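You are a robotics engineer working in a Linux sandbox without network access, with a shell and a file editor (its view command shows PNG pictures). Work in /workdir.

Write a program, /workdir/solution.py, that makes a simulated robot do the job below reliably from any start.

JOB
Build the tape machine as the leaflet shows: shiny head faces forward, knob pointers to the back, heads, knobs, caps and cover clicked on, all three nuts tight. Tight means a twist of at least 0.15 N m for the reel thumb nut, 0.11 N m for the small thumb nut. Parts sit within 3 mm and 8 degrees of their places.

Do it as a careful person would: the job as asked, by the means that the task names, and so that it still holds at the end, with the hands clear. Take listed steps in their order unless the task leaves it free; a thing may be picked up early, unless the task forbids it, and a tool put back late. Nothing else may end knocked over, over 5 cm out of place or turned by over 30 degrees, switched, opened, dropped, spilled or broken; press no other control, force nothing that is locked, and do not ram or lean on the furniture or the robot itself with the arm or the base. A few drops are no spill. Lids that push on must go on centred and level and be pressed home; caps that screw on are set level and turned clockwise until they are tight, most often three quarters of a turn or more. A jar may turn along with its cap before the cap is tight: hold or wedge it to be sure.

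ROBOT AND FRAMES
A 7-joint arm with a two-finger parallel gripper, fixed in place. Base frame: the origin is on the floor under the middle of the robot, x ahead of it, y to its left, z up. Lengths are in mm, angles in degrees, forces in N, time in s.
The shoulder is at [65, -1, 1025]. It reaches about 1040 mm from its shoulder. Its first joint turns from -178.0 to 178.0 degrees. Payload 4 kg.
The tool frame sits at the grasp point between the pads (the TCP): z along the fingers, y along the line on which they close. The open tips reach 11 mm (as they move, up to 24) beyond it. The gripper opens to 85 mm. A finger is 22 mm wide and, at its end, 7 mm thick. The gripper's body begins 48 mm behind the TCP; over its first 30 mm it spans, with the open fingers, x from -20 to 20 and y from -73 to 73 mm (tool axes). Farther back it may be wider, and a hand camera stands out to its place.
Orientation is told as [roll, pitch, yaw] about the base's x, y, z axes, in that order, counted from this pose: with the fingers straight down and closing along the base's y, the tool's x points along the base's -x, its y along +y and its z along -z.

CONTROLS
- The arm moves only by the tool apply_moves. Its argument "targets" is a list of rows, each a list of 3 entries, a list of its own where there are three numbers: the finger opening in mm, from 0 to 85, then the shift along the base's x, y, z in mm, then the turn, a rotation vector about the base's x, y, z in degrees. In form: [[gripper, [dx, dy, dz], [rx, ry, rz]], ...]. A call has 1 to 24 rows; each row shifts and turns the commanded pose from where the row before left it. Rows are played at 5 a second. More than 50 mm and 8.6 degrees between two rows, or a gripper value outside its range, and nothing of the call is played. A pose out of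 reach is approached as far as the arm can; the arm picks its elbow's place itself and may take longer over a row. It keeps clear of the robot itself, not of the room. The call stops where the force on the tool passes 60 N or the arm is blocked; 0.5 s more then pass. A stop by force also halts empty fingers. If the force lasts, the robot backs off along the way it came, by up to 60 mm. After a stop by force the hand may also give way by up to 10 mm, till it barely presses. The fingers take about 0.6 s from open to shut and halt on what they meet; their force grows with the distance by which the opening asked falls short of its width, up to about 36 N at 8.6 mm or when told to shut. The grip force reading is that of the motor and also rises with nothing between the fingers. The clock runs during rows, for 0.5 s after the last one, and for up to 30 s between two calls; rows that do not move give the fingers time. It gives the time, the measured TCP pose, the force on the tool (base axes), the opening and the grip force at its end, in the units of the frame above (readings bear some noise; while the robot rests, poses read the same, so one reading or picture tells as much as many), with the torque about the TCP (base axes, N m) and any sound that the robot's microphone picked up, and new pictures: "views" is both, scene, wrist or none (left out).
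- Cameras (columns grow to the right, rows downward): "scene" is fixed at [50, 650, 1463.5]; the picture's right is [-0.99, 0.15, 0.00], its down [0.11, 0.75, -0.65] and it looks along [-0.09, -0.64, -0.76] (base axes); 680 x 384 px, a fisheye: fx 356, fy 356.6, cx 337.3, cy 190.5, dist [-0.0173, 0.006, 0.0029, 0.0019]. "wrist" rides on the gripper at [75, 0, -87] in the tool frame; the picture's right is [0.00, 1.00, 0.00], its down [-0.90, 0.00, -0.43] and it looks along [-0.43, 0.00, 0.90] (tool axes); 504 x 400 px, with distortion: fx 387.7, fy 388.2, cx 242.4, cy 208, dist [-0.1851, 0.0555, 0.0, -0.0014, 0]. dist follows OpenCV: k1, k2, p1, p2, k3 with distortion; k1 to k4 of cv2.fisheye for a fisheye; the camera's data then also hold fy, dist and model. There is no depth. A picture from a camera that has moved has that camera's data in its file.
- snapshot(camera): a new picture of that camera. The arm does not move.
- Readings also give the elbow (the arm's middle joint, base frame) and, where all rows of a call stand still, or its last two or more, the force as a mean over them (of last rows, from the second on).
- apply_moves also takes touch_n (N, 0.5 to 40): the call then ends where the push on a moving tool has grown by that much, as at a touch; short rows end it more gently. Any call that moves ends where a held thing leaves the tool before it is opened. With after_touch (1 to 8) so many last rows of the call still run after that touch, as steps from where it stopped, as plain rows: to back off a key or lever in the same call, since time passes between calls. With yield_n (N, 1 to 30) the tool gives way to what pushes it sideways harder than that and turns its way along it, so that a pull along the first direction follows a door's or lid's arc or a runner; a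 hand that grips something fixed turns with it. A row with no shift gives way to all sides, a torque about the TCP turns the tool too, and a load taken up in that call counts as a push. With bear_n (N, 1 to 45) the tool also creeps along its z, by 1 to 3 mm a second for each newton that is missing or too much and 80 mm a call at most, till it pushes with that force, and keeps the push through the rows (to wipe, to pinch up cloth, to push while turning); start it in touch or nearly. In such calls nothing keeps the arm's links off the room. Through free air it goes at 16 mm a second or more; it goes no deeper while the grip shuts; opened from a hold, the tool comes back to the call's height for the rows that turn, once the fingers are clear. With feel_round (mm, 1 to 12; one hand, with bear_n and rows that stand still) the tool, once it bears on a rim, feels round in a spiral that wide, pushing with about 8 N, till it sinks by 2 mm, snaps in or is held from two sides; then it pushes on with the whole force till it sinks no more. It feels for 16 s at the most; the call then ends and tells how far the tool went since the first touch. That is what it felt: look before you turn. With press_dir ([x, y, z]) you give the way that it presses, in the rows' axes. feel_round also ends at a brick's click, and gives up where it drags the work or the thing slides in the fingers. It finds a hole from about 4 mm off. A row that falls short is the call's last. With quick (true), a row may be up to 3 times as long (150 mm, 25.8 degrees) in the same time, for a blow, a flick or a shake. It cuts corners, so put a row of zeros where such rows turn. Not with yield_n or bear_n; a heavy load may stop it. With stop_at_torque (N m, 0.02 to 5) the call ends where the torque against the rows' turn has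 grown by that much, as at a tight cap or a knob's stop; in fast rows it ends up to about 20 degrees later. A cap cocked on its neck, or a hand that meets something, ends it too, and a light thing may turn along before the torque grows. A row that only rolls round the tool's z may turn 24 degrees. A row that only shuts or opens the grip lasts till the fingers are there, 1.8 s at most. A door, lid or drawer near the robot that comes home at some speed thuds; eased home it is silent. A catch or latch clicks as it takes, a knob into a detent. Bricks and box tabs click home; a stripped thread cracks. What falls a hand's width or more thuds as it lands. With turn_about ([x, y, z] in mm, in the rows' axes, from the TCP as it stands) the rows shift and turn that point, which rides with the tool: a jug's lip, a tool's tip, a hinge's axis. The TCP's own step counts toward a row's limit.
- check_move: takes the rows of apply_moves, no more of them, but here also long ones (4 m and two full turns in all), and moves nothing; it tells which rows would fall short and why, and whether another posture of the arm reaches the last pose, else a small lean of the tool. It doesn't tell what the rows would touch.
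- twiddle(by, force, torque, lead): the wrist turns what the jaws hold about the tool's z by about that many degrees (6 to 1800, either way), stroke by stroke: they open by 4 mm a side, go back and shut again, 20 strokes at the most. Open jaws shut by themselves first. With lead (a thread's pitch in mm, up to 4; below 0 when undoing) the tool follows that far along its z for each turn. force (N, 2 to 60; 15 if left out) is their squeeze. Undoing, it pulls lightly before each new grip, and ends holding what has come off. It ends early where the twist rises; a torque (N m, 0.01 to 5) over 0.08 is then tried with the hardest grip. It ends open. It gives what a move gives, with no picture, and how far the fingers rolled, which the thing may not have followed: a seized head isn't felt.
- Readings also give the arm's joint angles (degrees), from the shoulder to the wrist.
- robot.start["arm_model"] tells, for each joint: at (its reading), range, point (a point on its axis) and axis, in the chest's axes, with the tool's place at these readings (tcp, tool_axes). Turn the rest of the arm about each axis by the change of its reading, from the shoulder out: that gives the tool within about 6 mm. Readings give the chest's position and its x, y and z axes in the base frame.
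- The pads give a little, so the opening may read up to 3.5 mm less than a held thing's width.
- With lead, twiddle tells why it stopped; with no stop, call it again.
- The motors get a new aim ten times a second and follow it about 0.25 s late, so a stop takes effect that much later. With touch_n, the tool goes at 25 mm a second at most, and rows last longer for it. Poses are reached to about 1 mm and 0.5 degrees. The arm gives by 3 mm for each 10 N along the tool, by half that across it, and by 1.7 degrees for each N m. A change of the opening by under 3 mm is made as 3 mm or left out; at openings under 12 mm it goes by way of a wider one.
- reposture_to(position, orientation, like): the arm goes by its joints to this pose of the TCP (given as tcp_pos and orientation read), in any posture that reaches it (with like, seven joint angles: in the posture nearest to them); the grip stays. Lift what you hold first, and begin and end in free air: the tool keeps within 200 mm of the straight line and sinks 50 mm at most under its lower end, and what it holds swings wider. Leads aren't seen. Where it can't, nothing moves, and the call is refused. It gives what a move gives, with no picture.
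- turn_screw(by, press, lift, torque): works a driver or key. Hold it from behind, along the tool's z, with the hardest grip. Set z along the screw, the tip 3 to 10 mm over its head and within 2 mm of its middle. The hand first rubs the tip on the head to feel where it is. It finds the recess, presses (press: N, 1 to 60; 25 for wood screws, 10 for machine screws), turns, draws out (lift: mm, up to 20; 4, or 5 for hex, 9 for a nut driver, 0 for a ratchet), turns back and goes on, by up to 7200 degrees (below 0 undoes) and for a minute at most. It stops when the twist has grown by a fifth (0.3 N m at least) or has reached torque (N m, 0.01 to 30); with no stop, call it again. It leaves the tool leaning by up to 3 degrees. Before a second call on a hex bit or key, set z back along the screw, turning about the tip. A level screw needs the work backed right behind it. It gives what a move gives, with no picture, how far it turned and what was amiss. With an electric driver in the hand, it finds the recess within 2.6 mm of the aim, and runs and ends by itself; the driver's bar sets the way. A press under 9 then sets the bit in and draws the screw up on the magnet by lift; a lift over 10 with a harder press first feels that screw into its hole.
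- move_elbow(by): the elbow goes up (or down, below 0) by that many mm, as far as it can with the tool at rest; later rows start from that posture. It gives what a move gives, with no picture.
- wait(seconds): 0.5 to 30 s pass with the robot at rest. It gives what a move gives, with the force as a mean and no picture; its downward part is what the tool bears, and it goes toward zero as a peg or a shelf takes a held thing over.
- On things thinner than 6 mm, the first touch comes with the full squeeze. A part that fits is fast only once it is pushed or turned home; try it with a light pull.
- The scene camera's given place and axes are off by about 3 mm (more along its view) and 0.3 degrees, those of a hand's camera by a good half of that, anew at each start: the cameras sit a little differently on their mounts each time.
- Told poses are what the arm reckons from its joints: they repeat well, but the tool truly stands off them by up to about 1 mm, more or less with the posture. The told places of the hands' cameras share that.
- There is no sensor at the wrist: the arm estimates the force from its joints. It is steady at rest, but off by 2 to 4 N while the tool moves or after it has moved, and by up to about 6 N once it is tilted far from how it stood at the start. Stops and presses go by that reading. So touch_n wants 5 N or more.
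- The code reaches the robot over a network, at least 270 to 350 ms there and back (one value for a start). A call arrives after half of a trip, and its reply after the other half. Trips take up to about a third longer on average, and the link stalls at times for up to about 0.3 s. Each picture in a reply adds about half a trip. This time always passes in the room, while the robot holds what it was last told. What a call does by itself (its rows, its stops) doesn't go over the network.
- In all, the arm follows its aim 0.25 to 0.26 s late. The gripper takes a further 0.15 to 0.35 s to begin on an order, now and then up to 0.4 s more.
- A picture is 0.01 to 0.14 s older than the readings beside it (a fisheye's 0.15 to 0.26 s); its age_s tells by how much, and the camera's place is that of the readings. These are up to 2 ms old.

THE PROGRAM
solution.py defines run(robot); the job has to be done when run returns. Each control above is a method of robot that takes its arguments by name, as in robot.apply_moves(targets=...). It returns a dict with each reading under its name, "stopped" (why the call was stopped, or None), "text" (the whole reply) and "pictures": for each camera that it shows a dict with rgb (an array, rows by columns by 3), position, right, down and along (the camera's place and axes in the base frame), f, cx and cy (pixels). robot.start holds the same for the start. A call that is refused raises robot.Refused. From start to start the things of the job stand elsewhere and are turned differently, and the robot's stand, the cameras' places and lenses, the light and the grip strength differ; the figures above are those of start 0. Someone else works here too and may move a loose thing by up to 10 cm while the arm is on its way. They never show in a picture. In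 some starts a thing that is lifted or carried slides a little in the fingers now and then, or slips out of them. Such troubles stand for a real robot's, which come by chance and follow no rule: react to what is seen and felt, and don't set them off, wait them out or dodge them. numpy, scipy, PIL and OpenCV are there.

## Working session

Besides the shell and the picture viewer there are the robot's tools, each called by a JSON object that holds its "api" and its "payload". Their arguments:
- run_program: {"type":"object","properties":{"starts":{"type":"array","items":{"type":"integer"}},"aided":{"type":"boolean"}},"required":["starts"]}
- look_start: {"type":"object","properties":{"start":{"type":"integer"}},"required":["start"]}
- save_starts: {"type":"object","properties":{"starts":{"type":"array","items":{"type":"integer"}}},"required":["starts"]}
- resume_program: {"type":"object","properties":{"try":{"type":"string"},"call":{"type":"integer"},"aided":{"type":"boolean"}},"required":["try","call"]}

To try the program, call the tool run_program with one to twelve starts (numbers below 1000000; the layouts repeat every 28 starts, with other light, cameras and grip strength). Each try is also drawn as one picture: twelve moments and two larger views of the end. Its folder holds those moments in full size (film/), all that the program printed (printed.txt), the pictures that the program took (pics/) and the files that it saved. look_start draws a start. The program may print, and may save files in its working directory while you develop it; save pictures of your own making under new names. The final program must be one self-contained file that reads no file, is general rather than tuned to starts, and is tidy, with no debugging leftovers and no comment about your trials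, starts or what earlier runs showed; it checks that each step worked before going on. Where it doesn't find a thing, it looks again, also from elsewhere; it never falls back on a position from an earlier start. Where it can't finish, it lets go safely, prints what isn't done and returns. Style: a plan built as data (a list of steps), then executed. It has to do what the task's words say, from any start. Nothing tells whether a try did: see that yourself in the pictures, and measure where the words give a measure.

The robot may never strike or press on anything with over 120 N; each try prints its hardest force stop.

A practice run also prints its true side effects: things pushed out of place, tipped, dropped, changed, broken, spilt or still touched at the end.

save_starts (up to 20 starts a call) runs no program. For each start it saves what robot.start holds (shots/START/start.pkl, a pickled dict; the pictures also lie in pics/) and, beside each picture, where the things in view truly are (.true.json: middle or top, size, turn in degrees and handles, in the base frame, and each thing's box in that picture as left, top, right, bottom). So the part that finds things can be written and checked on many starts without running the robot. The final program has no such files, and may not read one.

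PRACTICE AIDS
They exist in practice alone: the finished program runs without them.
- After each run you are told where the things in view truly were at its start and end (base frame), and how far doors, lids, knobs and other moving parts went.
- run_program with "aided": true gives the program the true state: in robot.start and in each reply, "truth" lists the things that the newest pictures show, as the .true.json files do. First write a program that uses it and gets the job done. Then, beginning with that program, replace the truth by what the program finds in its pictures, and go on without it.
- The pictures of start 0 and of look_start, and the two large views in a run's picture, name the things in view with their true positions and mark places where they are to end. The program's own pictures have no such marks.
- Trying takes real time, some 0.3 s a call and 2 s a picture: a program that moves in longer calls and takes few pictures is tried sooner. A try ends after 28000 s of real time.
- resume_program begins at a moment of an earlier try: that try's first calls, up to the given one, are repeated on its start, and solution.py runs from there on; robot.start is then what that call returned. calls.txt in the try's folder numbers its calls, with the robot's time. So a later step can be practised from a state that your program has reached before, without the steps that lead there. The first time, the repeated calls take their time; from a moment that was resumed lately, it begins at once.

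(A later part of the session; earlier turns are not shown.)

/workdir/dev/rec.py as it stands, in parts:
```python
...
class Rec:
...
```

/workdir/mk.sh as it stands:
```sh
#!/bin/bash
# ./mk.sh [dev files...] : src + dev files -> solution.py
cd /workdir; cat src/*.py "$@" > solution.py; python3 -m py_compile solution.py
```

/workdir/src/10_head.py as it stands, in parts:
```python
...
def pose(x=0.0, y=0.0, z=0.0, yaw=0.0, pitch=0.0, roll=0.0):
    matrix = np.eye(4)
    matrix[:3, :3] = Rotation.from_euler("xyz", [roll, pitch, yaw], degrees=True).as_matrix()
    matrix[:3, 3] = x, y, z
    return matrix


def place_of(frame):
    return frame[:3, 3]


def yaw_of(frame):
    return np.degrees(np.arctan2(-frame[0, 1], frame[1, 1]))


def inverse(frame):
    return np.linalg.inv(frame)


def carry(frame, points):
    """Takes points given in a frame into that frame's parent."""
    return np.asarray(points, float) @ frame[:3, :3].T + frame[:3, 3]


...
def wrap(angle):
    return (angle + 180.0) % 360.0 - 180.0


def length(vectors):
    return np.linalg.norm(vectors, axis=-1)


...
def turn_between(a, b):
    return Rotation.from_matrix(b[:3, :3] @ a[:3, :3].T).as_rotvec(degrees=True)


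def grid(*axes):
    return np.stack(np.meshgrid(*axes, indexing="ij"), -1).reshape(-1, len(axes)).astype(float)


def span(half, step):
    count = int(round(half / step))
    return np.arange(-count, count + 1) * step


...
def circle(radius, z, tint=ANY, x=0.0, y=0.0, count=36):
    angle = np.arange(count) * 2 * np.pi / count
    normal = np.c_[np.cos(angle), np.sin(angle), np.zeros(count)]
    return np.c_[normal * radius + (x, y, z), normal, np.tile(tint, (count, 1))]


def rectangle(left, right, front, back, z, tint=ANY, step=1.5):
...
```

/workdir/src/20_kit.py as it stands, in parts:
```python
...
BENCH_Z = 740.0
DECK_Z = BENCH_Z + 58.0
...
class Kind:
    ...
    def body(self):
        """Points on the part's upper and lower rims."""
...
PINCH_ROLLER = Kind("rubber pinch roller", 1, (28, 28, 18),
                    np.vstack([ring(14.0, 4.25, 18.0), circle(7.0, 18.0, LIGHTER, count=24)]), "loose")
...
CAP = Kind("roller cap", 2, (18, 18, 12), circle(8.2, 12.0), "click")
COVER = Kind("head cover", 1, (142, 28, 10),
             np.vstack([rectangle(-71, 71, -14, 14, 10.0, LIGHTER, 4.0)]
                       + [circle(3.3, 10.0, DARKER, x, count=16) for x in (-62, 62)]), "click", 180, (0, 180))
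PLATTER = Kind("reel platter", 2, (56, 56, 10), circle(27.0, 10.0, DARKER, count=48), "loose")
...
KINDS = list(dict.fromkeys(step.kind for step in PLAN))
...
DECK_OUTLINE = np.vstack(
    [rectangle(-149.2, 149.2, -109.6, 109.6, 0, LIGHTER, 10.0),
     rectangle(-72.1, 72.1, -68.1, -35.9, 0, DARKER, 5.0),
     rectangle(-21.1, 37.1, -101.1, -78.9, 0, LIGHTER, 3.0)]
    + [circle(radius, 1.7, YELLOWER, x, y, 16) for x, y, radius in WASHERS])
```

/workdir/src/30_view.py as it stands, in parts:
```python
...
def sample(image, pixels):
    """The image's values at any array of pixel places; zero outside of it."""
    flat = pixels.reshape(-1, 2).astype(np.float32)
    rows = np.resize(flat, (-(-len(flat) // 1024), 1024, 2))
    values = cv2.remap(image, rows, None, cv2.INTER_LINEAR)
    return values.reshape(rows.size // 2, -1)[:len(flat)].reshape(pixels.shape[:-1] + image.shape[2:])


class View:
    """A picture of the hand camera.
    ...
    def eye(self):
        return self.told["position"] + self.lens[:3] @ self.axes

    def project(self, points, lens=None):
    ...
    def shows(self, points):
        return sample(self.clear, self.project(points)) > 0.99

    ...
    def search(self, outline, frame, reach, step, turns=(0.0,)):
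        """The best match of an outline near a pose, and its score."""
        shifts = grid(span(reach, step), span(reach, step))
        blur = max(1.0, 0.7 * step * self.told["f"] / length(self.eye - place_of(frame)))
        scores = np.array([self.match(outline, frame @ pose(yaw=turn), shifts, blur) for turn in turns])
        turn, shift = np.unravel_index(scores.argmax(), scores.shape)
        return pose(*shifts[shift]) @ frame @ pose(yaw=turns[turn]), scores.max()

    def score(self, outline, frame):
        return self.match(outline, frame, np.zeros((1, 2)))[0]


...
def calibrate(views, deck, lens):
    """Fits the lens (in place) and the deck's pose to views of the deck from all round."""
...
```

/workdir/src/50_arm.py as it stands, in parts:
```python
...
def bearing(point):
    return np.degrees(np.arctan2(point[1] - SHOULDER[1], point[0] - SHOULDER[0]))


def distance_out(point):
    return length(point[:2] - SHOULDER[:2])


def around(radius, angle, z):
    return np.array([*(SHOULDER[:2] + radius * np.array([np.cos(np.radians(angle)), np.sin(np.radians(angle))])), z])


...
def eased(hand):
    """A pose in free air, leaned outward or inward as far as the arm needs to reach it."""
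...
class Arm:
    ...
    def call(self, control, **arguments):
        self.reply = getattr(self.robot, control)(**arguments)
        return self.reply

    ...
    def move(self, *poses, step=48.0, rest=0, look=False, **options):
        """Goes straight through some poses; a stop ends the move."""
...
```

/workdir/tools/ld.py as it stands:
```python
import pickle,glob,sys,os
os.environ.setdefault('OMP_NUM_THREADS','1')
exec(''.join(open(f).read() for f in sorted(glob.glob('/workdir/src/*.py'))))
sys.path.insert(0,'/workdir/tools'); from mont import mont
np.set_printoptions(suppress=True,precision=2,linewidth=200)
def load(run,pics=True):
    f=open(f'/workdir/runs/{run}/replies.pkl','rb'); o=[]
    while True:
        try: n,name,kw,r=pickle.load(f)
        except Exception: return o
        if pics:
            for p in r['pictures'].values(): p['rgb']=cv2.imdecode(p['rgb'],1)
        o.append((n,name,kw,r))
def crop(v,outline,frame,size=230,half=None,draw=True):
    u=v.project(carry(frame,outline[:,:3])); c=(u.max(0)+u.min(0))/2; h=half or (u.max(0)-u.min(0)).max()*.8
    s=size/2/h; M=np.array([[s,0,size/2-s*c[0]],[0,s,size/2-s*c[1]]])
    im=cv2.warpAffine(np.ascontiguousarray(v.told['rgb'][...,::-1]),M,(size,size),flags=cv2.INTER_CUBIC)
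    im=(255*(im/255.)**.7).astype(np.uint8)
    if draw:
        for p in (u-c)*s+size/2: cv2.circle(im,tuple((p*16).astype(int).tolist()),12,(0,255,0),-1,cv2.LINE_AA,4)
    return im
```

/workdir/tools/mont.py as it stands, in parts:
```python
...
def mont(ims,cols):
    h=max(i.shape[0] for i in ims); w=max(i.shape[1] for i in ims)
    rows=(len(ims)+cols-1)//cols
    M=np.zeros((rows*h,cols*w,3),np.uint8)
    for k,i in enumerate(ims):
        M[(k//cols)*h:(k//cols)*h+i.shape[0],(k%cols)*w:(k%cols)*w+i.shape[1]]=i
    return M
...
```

View /workdir/runs/008_start3/film.png

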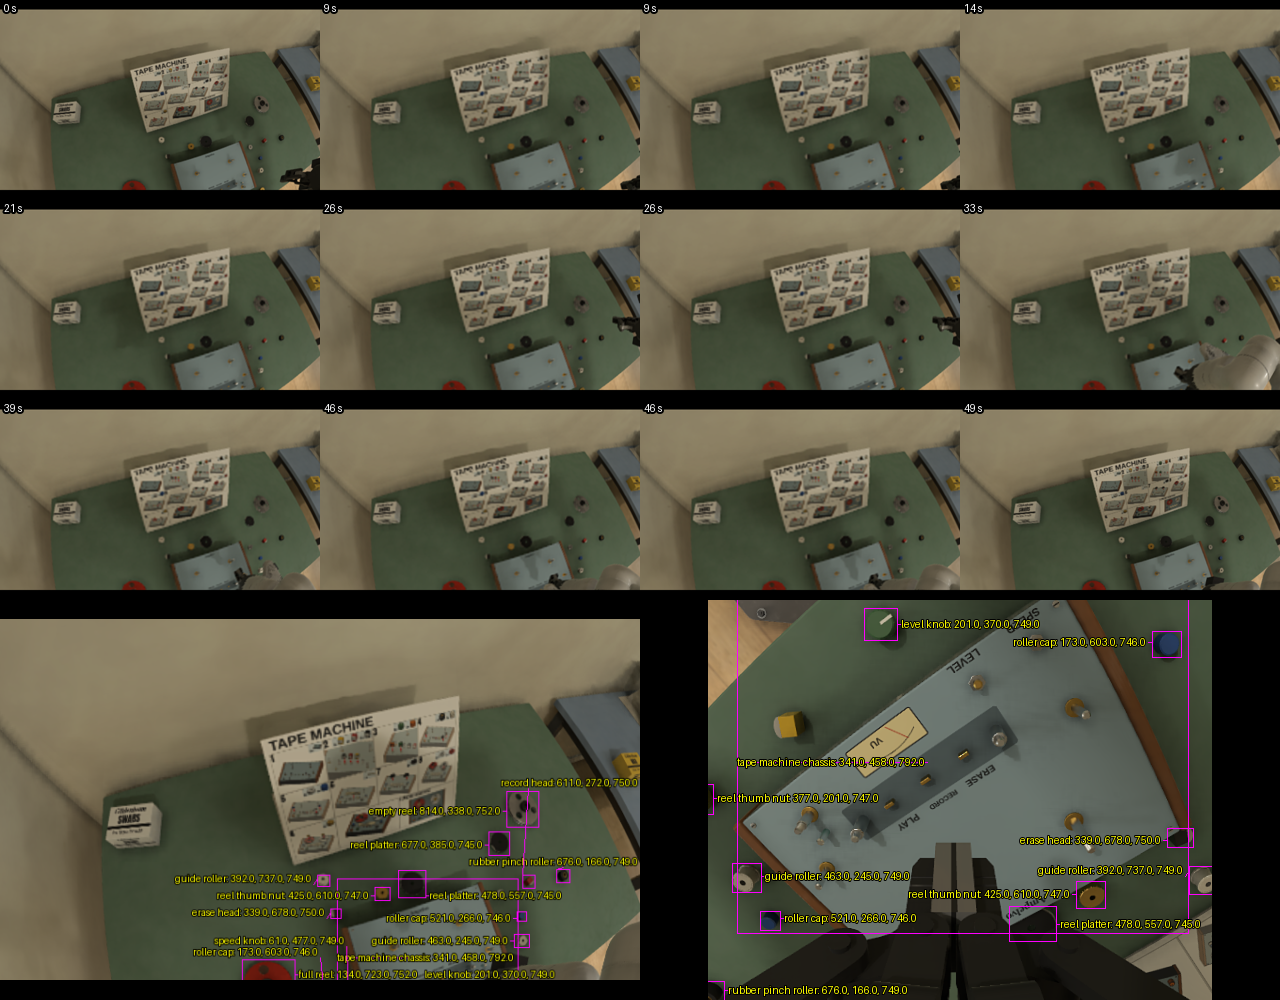

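View /workdir/start0/pics/000_scene.png

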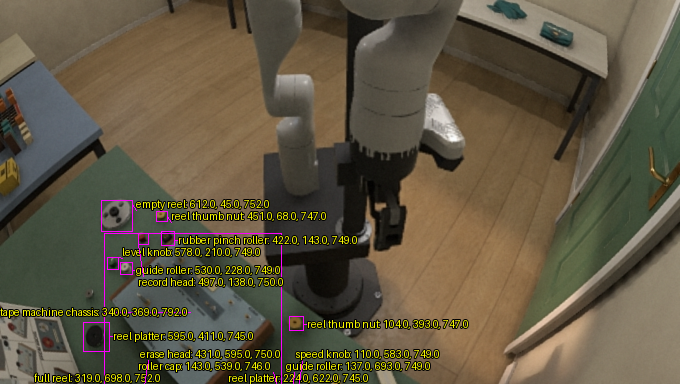

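```bash
cd /workdir; cat > tools/q.py <<'EOF'
exec(open('/workdir/tools/ld.py').read())
for s in range(28):
    st=pickle.load(open(f'/workdir/shots/{s}/start.pkl','rb'))
    print(s,np.round(st['pictures']['scene']['position']),end=' | ')
print()
for s in range(1,10):
    T=pickle.load(open(f'/workdir/runs/008_start{s}/truth.pkl','rb'))
    P=[t for t in T.values() if any(k.name==t['name'] for k in KINDS)]
    print(s,len(P),'az',np.round([min(bearing(t['centre']) for t in P),max(bearing(t['centre']) for t in P)]),'far',[(t['name'][:9],round(distance_out(np.array(t['centre'])))) for t in P if not 255<distance_out(np.array(t['centre']))<712])
    print('   ',[(t['name'],t['centre'],t['size'],t['yaw']) for t in T.values() if t not in P])
print(st['arm_model'])
EOF
python3 tools/q.py
```

```text
0 [  50.  650. 1464.] | 1 [  50.  650. 1304.] | 2 [ 400.  650. 1464.] | 3 [ 220.  650. 1464.] | 4 [ 400. -500. 1464.] | 5 [ 220.  650. 1304.] | 6 [ 220.  500. 1464.] | 7 [ 220. -650. 1304.] | 8 [ 400. -500. 1464.] | 9 [ 400.  500. 1304.] | 10 [  50.  650. 1304.] | 11 [ 220. -650. 1464.] | 12 [ 220.  650. 1464.] | 13 [  50. -650. 1464.] | 14 [ 400.  500. 1304.] | 15 [  50. -500. 1304.] | 16 [ 400. -650. 1464.] | 17 [ 220.  500. 1464.] | 18 [  50.  500. 1304.] | 19 [  50. -500. 1464.] | 20 [ 400. -500. 1304.] | 21 [ 220.  650. 1304.] | 22 [ 220.  650. 1464.] | 23 [  50. -500. 1304.] | 24 [ 400.  650. 1464.] | 25 [ 400. -650. 1464.] | 26 [ 220.  650. 1304.] | 27 [ 400. -500. 1464.] | 
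1 16 az [ 3. 85.] far [('reel plat', 783), ('empty ree', 735), ('guide rol', 787), ('roller ca', 759), ('level kno', 717)]
    [('tape machine chassis', [461.0, 440.0, 792.0], [324.0, 224.0, 104.0], 134.0)]
2 15 az [ 29. 105.] far [('reel plat', 766), ('full reel', 751), ('roller ca', 821)]
    [('tape machine chassis', [305.0, 470.0, 792.0], [324.0, 224.0, 104.0], -45.0)]
3 15 az [15. 90.] far [('full reel', 727), ('guide rol', 808), ('reel plat', 727), ('empty ree', 826), ('erase hea', 733)]
    [('tape machine chassis', [341.0, 458.0, 792.0], [324.0, 224.0, 104.0], -46.0)]
4 17 az [ 1. 78.] far [('reel plat', 734), ('empty ree', 805)]
    [('tape machine chassis', [466.0, 366.0, 792.0], [324.0, 224.0, 104.0], 140.0)]
5 17 az [-55.  48.] far [('rubber pi', 217)]
    [('tape machine chassis', [453.0, -29.0, 792.0], [324.0, 224.0, 104.0], -88.0)]
6 16 az [-41.  56.] far []
    [('tape machine chassis', [462.0, 121.0, 792.0], [324.0, 224.0, 104.0], 85.0)]
7 16 az [-99. -13.] far [('rubber pi', 736), ('reel thum', 720), ('level kno', 811)]
    [('tape machine chassis', [327.0, -347.0, 792.0], [324.0, 224.0, 104.0], 46.0)]
8 18 az [ 1. 87.] far [('record he', 741)]
    [('tape machine chassis', [414.0, 371.0, 792.0], [324.0, 224.0, 104.0], -45.0)]
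9 15 az [-25.  61.] far [('reel plat', 817), ('full reel', 737), ('reel thum', 715), ('roller ca', 714), ('erase hea', 793)]
    [('tape machine chassis', [507.0, 188.0, 792.0], [324.0, 224.0, 104.0], -88.0)]
{'at': [96.03, 9.97, -1.16, 93.0, 0.19, 77.01, 82.81], 'range': [[-175.0, 175.0], [-126.0, 126.0], [-175.0, 175.0], [2.0, 145.0], [-175.0, 175.0], [-117.0, 117.0], [-175.0, 175.0]], 'point': [[60.0, 0.0, -128.4], [65.3, 0.6, 0.0], [67.9, 37.5, 207.2], [57.7, 72.9, 414.4], [25.9, 273.6, 367.7], [12.7, 376.0, 343.9], [12.5, 376.0, 176.4]], 'axis': [[0.0, 0.0, 1.0], [-0.9945, -0.105, 0.0], [0.0182, -0.1722, -0.9849], [-0.9922, -0.1248, 0.0035], [0.1224, -0.9668, 0.2245], [-0.9921, -0.1255, 0.0003], [0.0004, -0.0003, 1.0]], 'slides': [False, False, False, False, False, False, False], 'tcp': [12.5, 376.1, 34.4], 'tool_axes': [[-1.0, -0.0003, 0.0004], [-0.0003, 1.0, 0.0003], [-0.0004, 0.0003, -1.0]]}
```

```bash
cd /workdir; cat > dev/e4.py <<'EOF'
def run(robot):
    rb=Rec(robot); a=Arm(rb)
    a.opening=0
    x,y,_=place_of(a.hand); a.move(eased(pose(x,y,1100,yaw_of(a.hand))))
    b=bearing((x,y))
    for ang in (b,min(b,90),min(b,75),min(b,55)):
        try:
            a.call("reposture_to", position=around(400, ang, 1100).tolist(),orientation=[0, 0, wrap(ang + 180)], like=[ang, 15, 0, 80, 0, 85, 0]); print('ok',ang,a.reply['joint angles']); break
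        except robot.Refused as e: print('refused',ang,e)
    b=bearing(place_of(a.hand))
    first=True
    for r,z,pitch,tw in ((400,1100,0,180),(313,1080,25,180),(400,1100,35,180),(595,1078,33,180),(300,895,0,180),(450,895,0,180),(450,895,0,300),(450,895,0,60),(650,895,0,180),(300,770,0,180)):
        for end in (135,-135):
            P=[pose(*around(r,b,z),b+tw,pitch)]; A=np.linspace(b,end,24)
            P+=[pose(*around(r,t,z),t+tw,pitch) for t in A[1:]]
            rows=[];last=a.hand
            for p in P: rows.append([0.,(place_of(p)-place_of(last)).tolist(),turn_between(last,p).tolist()]); last=p
            try:
                q=robot.check_move(targets=rows)
                if first: print({k:v for k,v in q.items() if k!='pictures'}); first=False
                import re
                m=re.findall(r'row (\d+)',q['text'])
                print((r,z,pitch,tw),end,'first bad az',round(A[int(m[0])-1]) if m else None,q['text'][:110].replace('\n',' '))
            except robot.Refused as e: print((r,z,pitch,tw),end,'refused',e)
EOF
./mk.sh dev/rec.py dev/e4.py
```

```text
(no output)
```

{"api": "run_program", "payload": {"starts": [0], "aided": true}}

```text
start 0: the program ran to its end; ended at 14 s after 23 calls; force stops 0; side effects: none; picture: runs/009_start0/film.png
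truly, at the start (base frame, mm): tape machine chassis middle [340.0, 369.0, 792.0], turned -45.0 degrees; reel platter middle [224.0, 622.0, 745.0], turned 84.0 degrees; full reel middle [319.0, 698.0, 752.0], turned -142.0 degrees; guide roller middle [137.0, 693.0, 749.0], turned 154.0 degrees; reel platter middle [595.0, 411.0, 745.0], turned 101.0 degrees; empty reel middle [612.0, 45.0, 752.0], turned -83.0 degrees; guide roller middle [530.0, 228.0, 749.0], turned -142.0 degrees; rubber pinch roller middle [422.0, 143.0, 749.0], turned -58.0 degrees; reel thumb nut middle [104.0, 393.0, 747.0], turned -75.0 degrees; roller cap middle [143.0, 539.0, 746.0], turned -80.0 degrees; speed knob middle [110.0, 583.0, 749.0], turned 155.0 degrees; reel thumb nut middle [451.0, 68.0, 747.0], turned -17.0 degrees; roller cap middle [303.0, 199.0, 746.0], turned -80.0 degrees; level knob middle [578.0, 210.0, 749.0], turned 152.0 degrees; erase head middle [431.0, 595.0, 750.0], turned -83.0 degrees; record head middle [497.0, 138.0, 750.0], turned 23.0 degrees
truly, at the end (base frame, mm): tape machine chassis middle [340.0, 369.0, 792.0], turned -45.0 degrees; reel platter middle [224.0, 622.0, 745.0], turned 84.0 degrees; full reel middle [319.0, 698.0, 752.0], turned -142.0 degrees; guide roller middle [137.0, 693.0, 749.0], turned 154.0 degrees; reel platter middle [595.0, 411.0, 745.0], turned 101.0 degrees; empty reel middle [612.0, 45.0, 752.0], turned -83.0 degrees; guide roller middle [530.0, 228.0, 749.0], turned -142.0 degrees; rubber pinch roller middle [422.0, 143.0, 749.0], turned -58.0 degrees; reel thumb nut middle [104.0, 393.0, 747.0], turned -75.0 degrees; roller cap middle [143.0, 539.0, 746.0], turned -80.0 degrees; speed knob middle [110.0, 583.0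, 749.0], turned 155.0 degrees; reel thumb nut middle [451.0, 68.0, 747.0], turned -17.0 degrees; roller cap middle [303.0, 199.0, 746.0], turned -80.0 degrees; level knob middle [578.0, 210.0, 749.0], turned 152.0 degrees; erase head middle [431.0, 595.0, 750.0], turned -83.0 degrees; record head middle [497.0, 138.0, 750.0], turned 23.0 degrees
': [143.0, 539.0, 746.0], 'size': [18.0, 18.0, 12.0], 'yaw': -80.0, 'tilt': 0, 'foot_top_z': [740.0, 752.0]}, {'name': 'speed knob', 'centre': [110.0, 583.0, 749.0], 'size': [22.0, 22.0, 18.0], 'yaw': 155.0, 'tilt': 0, 'foot_top_z': [740.0, 758.0]}, {'name': 'reel thumb nut', 'centre': [451.0, 68.0, 747.0], 'size': [27.0, 26.0, 15.0], 'yaw': -17.0, 'tilt': 0, 'foot_top_z': [740.0, 755.0]}, {'name': 'roller cap', 'centre': [303.0, 199.0, 746.0], 'size': [18.0, 18.0, 12.0], 'yaw': -80.0, 'tilt': 0, 'foot_top_z': [740.0, 752.0]}, {'name': 'level knob', 'centre': [578.0, 210.0, 749.0], 'size': [22.0, 22.0, 18.0], 'yaw': 152.0, 'tilt': 0, 'foot_top_z': [740.0, 758.0]}, {'name': 'erase head', 'centre': [431.0, 595.0, 750.0], 'size': [18.0, 19.0, 20.0], 'yaw': -83.0, 'tilt': 0, 'foot_top_z': [740.0, 760.0]}, {'name': 'record head', 'centre': [497.0, 138.0, 750.0], 'size': [18.0, 19.0, 20.0], 'yaw': 23.0, 'tilt': 0, 'foot_top_z': [740.0, 760.0]}]}
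(400, 1100, 0, 180) 135 first bad az None every row is in reach
(400, 1100, 0, 180) -135 first bad az None every row is in reach
(313, 1080, 25, 180) 135 first bad az 106 would fall short: row 9, 10, 11, 12, 13, 14, 15, 16, 17, 18, 19, 20, 21, 22, 23, 24 (row 9: the arm would meet
(313, 1080, 25, 180) -135 first bad az None every row is in reach
(400, 1100, 35, 180) 135 first bad az 106 would fall short: row 9, 10, 11, 12, 13, 14, 15, 16, 17, 18, 19, 20, 21, 22, 23, 24 (row 9: the arm would meet
(400, 1100, 35, 180) -135 first bad az None every row is in reach
(595, 1078, 33, 180) 135 first bad az None every row is in reach
(595, 1078, 33, 180) -135 first bad az None every row is in reach
(300, 895, 0, 180) 135 first bad az None every row is in reach
(300, 895, 0, 180) -135 first bad az None every row is in reach
(450, 895, 0, 180) 135 first bad az None every row is in reach
(450, 895, 0, 180) -135 first bad az None every row is in reach
(450, 895, 0, 300) 135 first bad az None every row is in reach
(450, 895, 0, 300) -135 first bad az None every row is in reach
(450, 895, 0, 60) 135 first bad az None every row is in reach
(450, 895, 0, 60) -135 first bad az None every row is in reach
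(650, 895, 0, 180) 135 first bad az 129 would fall short: row 21, 22, 23, 24 (row 21: the arm would meet the robot's body; short by 22.0 mm and 2.0 de
(650, 895, 0, 180) -135 first bad az None every row is in reach
(300, 770, 0, 180) 135 first bad az None every row is in reach
(300, 770, 0, 180) -135 first bad az None every row is in reach
```

```bash
cd /workdir; head -c 900 runs/009_start0/printed.txt; echo; python3 - <<'EOF'
import re
t=open('/workdir/runs/009_start0/printed.txt').read()
print(re.sub(r"'truth': \[.*\]","",t)[:1500])
EOF
```

```text
refused 104.70060627077261 it found no way there; nothing moved
ok 90 [85.6, 12.0, -5.4, 82.9, 1.1, 85.0, -1.0]
{'stopped': None, 'text': 'every row is in reach', 'every row is in reach': '', 'truth': [{'name': 'tape machine chassis', 'centre': [340.0, 369.0, 792.0], 'size': [324.0, 224.0, 104.0], 'yaw': -45.0, 'tilt': 0, 'foot_top_z': [740.0, 844.0]}, {'name': 'reel platter', 'centre': [224.0, 622.0, 745.0], 'size': [56.0, 56.0, 10.0], 'yaw': 84.0, 'tilt': 0, 'foot_top_z': [740.0, 750.0]}, {'name': 'full reel', 'centre': [319.0, 698.0, 752.0], 'size': [102.0, 102.0, 24.0], 'yaw': -142.0, 'tilt': 0, 'foot_top_z': [740.0, 764.0]}, {'name': 'guide roller', 'centre': [137.0, 693.0, 749.0], 'size': [24.0, 23.0, 18.0], 'yaw': 154.0, 'tilt': 0, 'foot_top_z': [740.0, 758.0]}, {'name': 'reel platter', 'centre': [595.0, 411.0, 745.0], 'size': [56.0, 56.0, 10.0], 'yaw': 101.0, 'tilt': 0, 'foot_top
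refused 104.70060627077261 it found no way there; nothing moved
ok 90 [85.6, 12.0, -5.4, 82.9, 1.1, 85.0, -1.0]
{'stopped': None, 'text': 'every row is in reach', 'every row is in reach': '', }
(400, 1100, 0, 180) 135 first bad az None every row is in reach
(400, 1100, 0, 180) -135 first bad az None every row is in reach
(313, 1080, 25, 180) 135 first bad az 106 would fall short: row 9, 10, 11, 12, 13, 14, 15, 16, 17, 18, 19, 20, 21, 22, 23, 24 (row 9: the arm would meet
(313, 1080, 25, 180) -135 first bad az None every row is in reach
(400, 1100, 35, 180) 135 first bad az 106 would fall short: row 9, 10, 11, 12, 13, 14, 15, 16, 17, 18, 19, 20, 21, 22, 23, 24 (row 9: the arm would meet
(400, 1100, 35, 180) -135 first bad az None every row is in reach
(595, 1078, 33, 180) 135 first bad az None every row is in reach
(595, 1078, 33, 180) -135 first bad az None every row is in reach
(300, 895, 0, 180) 135 first bad az None every row is in reach
(300, 895, 0, 180) -135 first bad az None every row is in reach
(450, 895, 0, 180) 135 first bad az None every row is in reach
(450, 895, 0, 180) -135 first bad az None every row is in reach
(450, 895, 0, 300) 135 first bad az None every row is in reach
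(450, 895, 0, 300) -135 first bad az None every row is in reach
(450, 895, 0, 60) 135 first bad az None every row is in reach
(450, 895, 0, 60) -135 first bad az None every row is in reach
(650, 895, 0, 180) 135 first bad az 129 would fall short: row 21, 22, 23, 24 (row 21: the arm would me
```

```bash
cd /workdir
cat > tools/prep.py <<'EOF'
exec(open('/workdir/tools/ld.py').read())
# calibrate each survey run using truth start; cache
out={}
for s in range(1,10):
    run=f'008_start{s}'; R=load(run); T=pickle.load(open(f'/workdir/runs/{run}/truth.pkl','rb'))
    lens=np.zeros(10); V=[View(r,lens) for n,name,kw,r in R if 'wrist' in r['pictures']]
    c=[t for t in T.values() if 'chassis' in t['name']][0]; d0=pose(*c['centre'][:2],DECK_Z,c['yaw'])
    d=calibrate(V[9:]+[V[2]],d0,lens)
    print(s,len(V),lens,place_of(d)-place_of(d0),yaw_of(d)-c['yaw'],[round(v.score(DECK_OUTLINE,d),2) for v in V])
    out[run]=(lens,d)
pickle.dump(out,open('/workdir/dev/cal008.pkl','wb'))
EOF
python3 tools/prep.py
```

```text
1 15 [ 0.   -0.41 -0.    0.07  0.03  0.12  0.   -0.58 -0.31 -0.23] [-0.42  0.6  -0.13] -0.007660589245460869 [np.float64(0.29), np.float64(0.0), np.float64(0.26), np.float64(0.0), np.float64(0.0), np.float64(0.38), np.float64(0.6), np.float64(0.23), np.float64(0.0), np.float64(0.69), np.float64(0.61), np.float64(0.68), np.float64(0.64), np.float64(0.54), np.float64(0.6)]
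2 15 [ 0.05 -0.71  0.07 -0.09  0.01 -0.24 -0.27 -0.56  0.21 -0.08] [-1.06 -0.67 -0.1 ] -0.5730733743733722 [np.float64(0.02), np.float64(0.05), np.float64(0.61), np.float64(0.52), np.float64(0.44), np.float64(0.13), np.float64(0.19), np.float64(0.08), np.float64(0.0), np.float64(0.62), np.float64(0.67), np.float64(0.48), np.float64(0.59), np.float64(0.53), np.float64(0.63)]
3 15 [-0.53 -0.27  0.2  -0.05  0.09  0.02 -0.   -0.5  -1.06 -0.04] [ 1.56 -0.77  0.03] -0.24102471294911965 [np.float64(0.66), np.float64(0.04), np.float64(0.67), np.float64(0.23), np.float64(0.22), np.float64(0.14), np.float64(0.21), np.float64(0.09), np.float64(0.0), np.float64(0.66), np.float64(0.69), np.float64(0.52), np.float64(0.62), np.float64(0.52), np.float64(0.66)]
4 15 [-1.18 -1.37  5.03 -0.03  0.13 -0.01 -0.05 -1.   -0.49 -0.32] [-0.33 -0.9  -0.05] -0.04887399705870621 [np.float64(0.61), np.float64(0.01), np.float64(0.31), np.float64(0.05), np.float64(0.0), np.float64(0.45), np.float64(0.46), np.float64(0.19), np.float64(0.0), np.float64(0.65), np.float64(0.62), np.float64(0.68), np.float64(0.69), np.float64(0.58), np.float64(0.65)]
5 15 [ 0.4   0.2   3.82 -0.02  0.08  0.02 -0.18 -0.33 -0.74  0.03] [ 0.72 -0.95  0.08] -0.4605231229721767 [np.float64(0.6), np.float64(0.41), np.float64(0.62), np.float64(0.31), np.float64(0.0), np.float64(0.0), np.float64(0.0), np.float64(0.0), np.float64(0.0), np.float64(0.68), np.float64(0.66), np.float64(0.62), np.float64(0.56), np.float64(0.45), np.float64(0.66)]
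6 15 [ 0.11 -2.82 -2.03 -0.08  0.    0.09 -0.06 -0.37 -0.68 -0.42] [ 0.94 -0.52  0.01] -0.294168158200236 [np.float64(0.65), np.float64(0.17), np.float64(0.65), np.float64(0.17), np.float64(0.0), np.float64(0.02), np.float64(0.0), np.float64(0.0), np.float64(0.0), np.float64(0.66), np.float64(0.68), np.float64(0.68), np.float64(0.67), np.float64(0.51), np.float64(0.61)]
7 15 [-0.37  0.17  0.39 -0.13  0.01 -0.02 -0.15 -1.63 -0.99 -0.39] [-1.52  0.39  0.08] 0.27115982745697664 [np.float64(0.61), np.float64(0.13), np.float64(0.61), np.float64(0.17), np.float64(0.0), np.float64(0.0), np.float64(0.0), np.float64(0.0), np.float64(0.0), np.float64(0.66), np.float64(0.6), np.float64(0.68), np.float64(0.63), np.float64(0.56), np.float64(0.59)]
8 15 [ 0.51  0.   -1.26  0.17  0.09 -0.05 -0.04 -0.54 -0.66  0.03] [ 0.86  0.01 -0.  ] 0.07435092019456135 [np.float64(0.59), np.float64(0.06), np.float64(0.66), np.float64(0.09), np.float64(0.0), np.float64(0.11), np.float64(0.14), np.float64(0.09), np.float64(0.0), np.float64(0.69), np.float64(0.68), np.float64(0.63), np.float64(0.6), np.float64(0.48), np.float64(0.67)]
9 15 [-0.43  1.9   1.04 -0.07  0.13  0.03 -0.21 -0.67 -0.38 -0.15] [0.47 0.16 0.01] 0.2275647201495019 [np.float64(0.37), np.float64(0.16), np.float64(0.64), np.float64(0.21), np.float64(0.0), np.float64(0.1), np.float64(0.05), np.float64(0.04), np.float64(0.0), np.float64(0.64), np.float64(0.68), np.float64(0.52), np.float64(0.6), np.float64(0.57), np.float64(0.65)]
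```

```bash
cd /workdir; cat > tools/dat.py <<'EOF'
exec(open('/workdir/tools/ld.py').read())
CAL=pickle.load(open('/workdir/dev/cal008.pkl','rb'))
BY={k.name:k for k in KINDS}
def data(run):
    R=load(run); T=list(pickle.load(open(f'/workdir/runs/{run}/truth.pkl','rb')).values()); lens,d=CAL[run]; lens=lens.copy()
    V=[View(r,lens) for n,name,kw,r in R if 'wrist' in r['pictures']]
    P=[(BY[t['name']],pose(*t['centre'][:2],BENCH_Z,t['yaw'])@pose(y=-BY[t['name']].middle)) for t in T if t['name'] in BY]
    return V,P,d
def ortho(v,frame,z,half,step):
    a=span(half,step); g=np.stack([*np.meshgrid(a,a[::-1]),np.full((len(a),)*2,z)],-1)
    u=v.project(carry(frame,g)); return sample(v.rgb,u),sample(v.clear,u)
EOF
cat > tools/q.py <<'EOF'
exec(open('/workdir/tools/dat.py').read())
rows={k:[] for k in KINDS if k is not COVER}
for run in CAL:
    V,P,d=data(run); done=set()
    for k,f in P:
        if k in done or k is COVER: continue
        c=[v for v in V[:9] if v.shows(carry(f,k.body())).all()]
        if not c: continue
        v=min(c,key=lambda v:length(v.eye[:2]-f[:2,3])); done.add(k)
        h=k.radius*1.7; im,_=ortho(v,f,k.hub[1] if k.hub else k.height,h,h/45)
        rows[k].append(im[...,::-1].astype(np.uint8))
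    for k in rows:
        if k not in done: rows[k].append(np.zeros((91,91,3),np.uint8))
cv2.imwrite('/workdir/v/a.png',mont([r[i] for i in range(9) for r in rows.values()],13))
EOF
python3 tools/q.py
```

```text
(no output)
```

View /workdir/v/a.png

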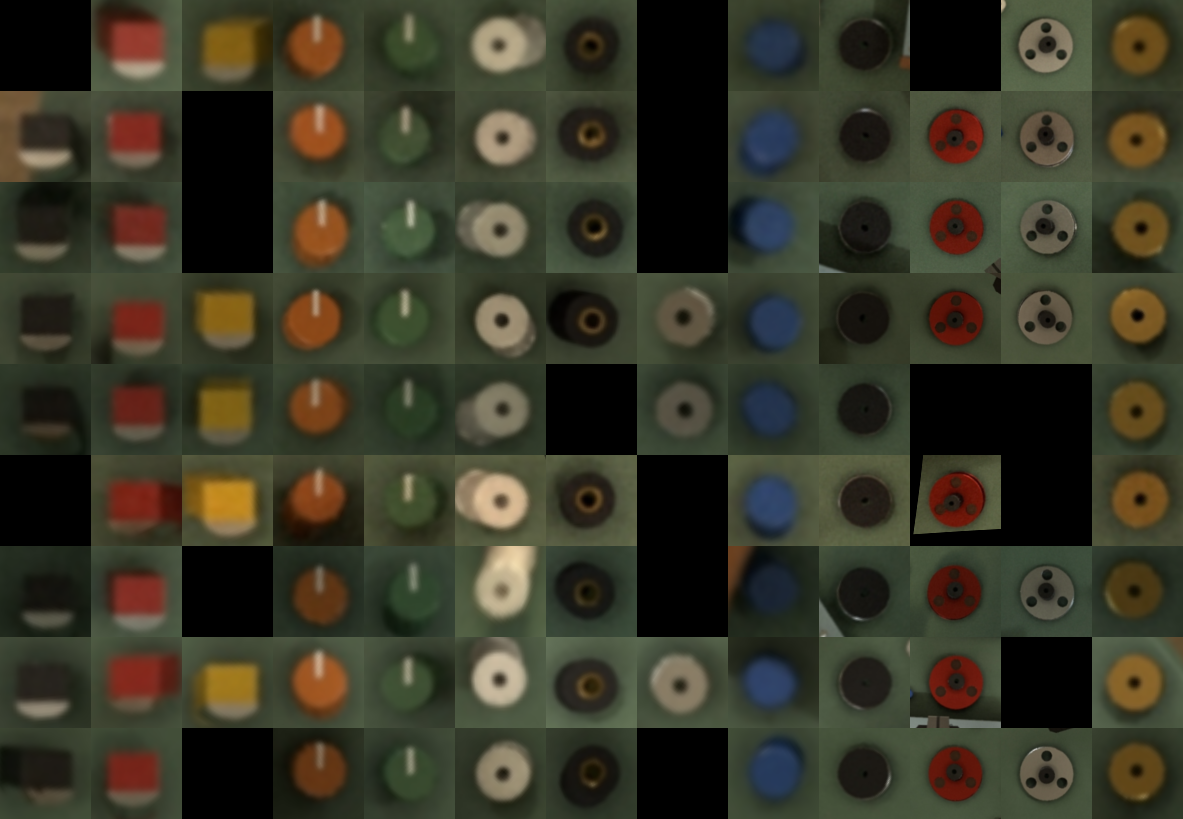

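```bash
cd /workdir; cat > tools/q.py <<'EOF'
exec(open('/workdir/tools/dat.py').read())
def tone(rgb):
    l=np.log(rgb+4); return np.stack([l[...,0]-l[...,1],l[...,2]-l[...,1],l.mean(-1)],-1)
Z={}
def zones(k):
    h=k.height
    if 'head' in k.name and k is not COVER: return {'top':np.c_[grid(span(5,2.5),span(4,2)),np.full(25,20)],'seg':[(x,-9,19) for x in(-3,0,3)]}
    if 'knob' in k.name: return {'top':[(x,y,17) for x,y in ((-6,0),(6,0),(0,-6),(4,-4),(-4,-4),(5,5),(-5,5))],'ptr':[(0,y,18) for y in (3,5,7)]}
    if k.hub: return {'fl':circle(45,14)[:,:3],'hub':circle(10,24)[:,:3]}
    if k is PLATTER: return {'top':circle(16,10)[:,:3]}
    if k is CAP: return {'top':circle(4,12)[:,:3]}
    if k is PINCH_ROLLER: return {'top':circle(10.5,h)[:,:3],'ring':circle(5.5,h)[:,:3],'hole':circle(1,h)[:,:3]}
    return {'top':circle(7.5,h)[:,:3],'hole':circle(1,h)[:,:3]}
for run in CAL:
    V,P,d=data(run)
    ringp=carry(d,rectangle(-190,190,-140,140,-58,step=8)[:,:3])
    tt=np.vstack([tone(sample(v.rgb,v.project(ringp)))[v.shows(ringp)] for v in V[:9]]); ref=np.median(tt,0)
    def dk(pts):
        p=carry(d,np.array(pts,float)); return np.median(np.vstack([tone(sample(v.rgb,v.project(p)))[v.shows(p)] for v in V]),0)-ref
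    print(run[-1],'table',ref,'deck',dk([(x,y,0) for x in (-120,0,120) for y in (0,80)]),'cheek',dk([(x,y,2) for x in(-156,156) for y in(-50,0,50)]),'panel',dk([(x,-62,0) for x in(-48,-17,17,48)]),'vu',dk([(-15,-96,0),(30,-96,0)]))
    for v in V[:9]:
        t=tone(v.rgb); m=(length(t[...,:2]-ref[:2])<.12)*v.clear
        for k,f in P:
            if k is COVER or not v.shows(carry(f,k.body())).all() or length(v.eye[:2]-f[:2,3])>260: continue
            if np.abs(carry(inverse(d),place_of(f)+(v.eye-place_of(f))*.14)[:2]/(175,125)).max()<1: continue
            p=v.project(carry(f,circle(k.radius+9,0)[:,:3])); ok=sample(m.astype('f'),p)>.9
            if ok.sum()<8: print('  few',k.name,np.median(sample(t,p),0)-ref); continue
            bg=np.median(sample(t,p)[ok],0)
            Z.setdefault(('table','bg'),[]).append(bg-ref)
            g,_=v.search(k.outline,f,3,.7)
            for n,z in zones(k).items(): Z.setdefault((k.name,n),[]).append(np.median(sample(t,v.project(carry(g,z))),0)-bg)
for k,z in sorted(Z.items()): z=np.array(z); print(k,len(z),np.median(z,0),'lo',z.min(0),'hi',z.max(0))
EOF
python3 tools/q.py
```

```text
1 table [-0.12 -0.33  4.11] deck [0.05 0.23 0.64] cheek [ 0.54 -0.21 -0.01] panel [0.05 0.24 0.16] vu [ 0.25 -0.1   0.83]
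2 table [-0.08 -0.31  4.09] deck [0.04 0.23 0.64] cheek [ 0.54 -0.21  0.04] panel [0.04 0.25 0.23] vu [ 0.24 -0.09  0.92]
3 table [-0.15 -0.29  4.1 ] deck [0.04 0.23 0.6 ] cheek [ 0.54 -0.22 -0.08] panel [0.04 0.26 0.27] vu [ 0.24 -0.08  0.93]
4 table [-0.1  -0.34  4.03] deck [0.04 0.23 0.57] cheek [ 0.55 -0.24 -0.01] panel [0.04 0.23 0.01] vu [ 0.25 -0.12  0.71]
5 table [-0.15 -0.29  4.03] deck [0.05 0.22 0.48] cheek [ 0.55 -0.24 -0.07] panel [ 0.04  0.21 -0.02] vu [ 0.26 -0.15  0.61]
6 table [-0.03 -0.37  4.16] deck [0.03 0.24 0.68] cheek [ 0.52 -0.2  -0.02] panel [0.04 0.25 0.21] vu [ 0.23 -0.09  0.87]
7 table [-0.15 -0.3   4.12] deck [0.08 0.21 0.68] cheek [ 0.6  -0.27 -0.03] panel [0.04 0.25 0.07] vu [ 0.26 -0.12  0.75]
8 table [-0.13 -0.26  4.31] deck [0.05 0.21 0.56] cheek [ 0.56 -0.21 -0.  ] panel [0.05 0.21 0.08] vu [ 0.25 -0.14  0.68]
9 table [-0.14 -0.29  4.07] deck [0.05 0.22 0.49] cheek [ 0.55 -0.22 -0.01] panel [0.04 0.22 0.13] vu [ 0.25 -0.12  0.77]
('empty reel', 'fl') 9 [0.21 0.1  0.39] lo [0.2  0.07 0.3 ] hi [0.24 0.12 0.65]
('empty reel', 'hub') 9 [ 0.23  0.1  -0.78] lo [ 0.21  0.07 -0.83] hi [ 0.26  0.12 -0.63]
('erase head', 'seg') 13 [0.22 0.09 0.55] lo [0.18 0.03 0.14] hi [0.33 0.13 0.94]
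('erase head', 'top') 13 [ 0.23  0.06 -0.62] lo [ 0.2   0.03 -0.78] hi [ 0.3  0.1 -0.4]
('full reel', 'fl') 8 [ 1.47 -0.27 -0.59] lo [ 1.41 -0.29 -0.73] hi [ 1.55 -0.22 -0.31]
('full reel', 'hub') 8 [ 0.22  0.09 -0.63] lo [ 0.21  0.06 -0.68] hi [ 0.26  0.11 -0.39]
('guide roller', 'hole') 21 [ 0.26 -0.04 -0.42] lo [ 0.21 -0.28 -1.52] hi [ 0.34  0.02 -0.06]
('guide roller', 'top') 21 [0.2  0.11 0.85] lo [0.18 0.09 0.8 ] hi [0.23 0.13 1.01]
('level knob', 'ptr') 20 [0.13 0.11 0.79] lo [0.1  0.07 0.73] hi [0.16 0.15 0.86]
('level knob', 'top') 20 [-0.14 -0.17 -0.01] lo [-0.15 -0.19 -0.1 ] hi [-0.08 -0.12  0.11]
('playback head', 'seg') 9 [0.22 0.04 0.53] lo [ 0.21 -0.06  0.4 ] hi [0.27 0.11 0.68]
('playback head', 'top') 9 [ 0.4  -1.06  0.24] lo [ 0.37 -1.11  0.2 ] hi [ 0.42 -0.97  0.33]
('record head', 'seg') 14 [0.27 0.08 0.44] lo [0.2  0.04 0.17] hi [0.37 0.14 0.79]
('record head', 'top') 14 [ 1.17 -0.01 -0.14] lo [ 0.97 -0.06 -0.24] hi [1.23 0.06 0.07]
('reel platter', 'top') 25 [ 0.22  0.13 -0.84] lo [ 0.19  0.1  -0.92] hi [ 0.24  0.16 -0.64]
('reel thumb nut', 'hole') 37 [ 0.54 -0.89 -1.3 ] lo [ 0.37 -1.29 -2.25] hi [ 0.82  0.1  -0.96]
('reel thumb nut', 'top') 37 [ 0.44 -0.62  0.09] lo [ 0.37 -0.71 -0.19] hi [ 0.47 -0.54  0.5 ]
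('roller cap', 'top') 26 [-0.23  0.71 -0.03] lo [-0.34  0.64 -0.09] hi [-0.15  0.76  0.5 ]
('rubber pinch roller', 'hole') 14 [ 0.33 -0.82 -1.45] lo [ 0.21 -1.27 -2.52] hi [ 0.45  0.32 -1.13]
('rubber pinch roller', 'ring') 14 [ 0.34 -0.3  -0.3 ] lo [ 0.31 -0.38 -0.54] hi [ 0.36 -0.24 -0.07]
('rubber pinch roller', 'top') 14 [ 0.21  0.11 -0.78] lo [ 0.19  0.08 -0.84] hi [ 0.23  0.12 -0.64]
('small thumb nut', 'hole') 3 [ 0.16 -0.21 -1.11] lo [ 0.15 -0.29 -1.15] hi [ 0.18 -0.14 -0.67]
('small thumb nut', 'top') 3 [0.23 0.06 0.29] lo [0.22 0.06 0.23] hi [0.23 0.1  0.43]
('speed knob', 'ptr') 18 [0.34 0.06 0.8 ] lo [0.27 0.02 0.68] hi [0.37 0.14 1.19]
('speed knob', 'top') 18 [ 0.72 -0.59  0.12] lo [ 0.68 -0.65  0.04] hi [ 0.74 -0.47  0.45]
('table', 'bg') 217 [-0.01  0.01  0.04] lo [-0.06 -0.07 -0.73] hi [0.03 0.06 0.32]
```

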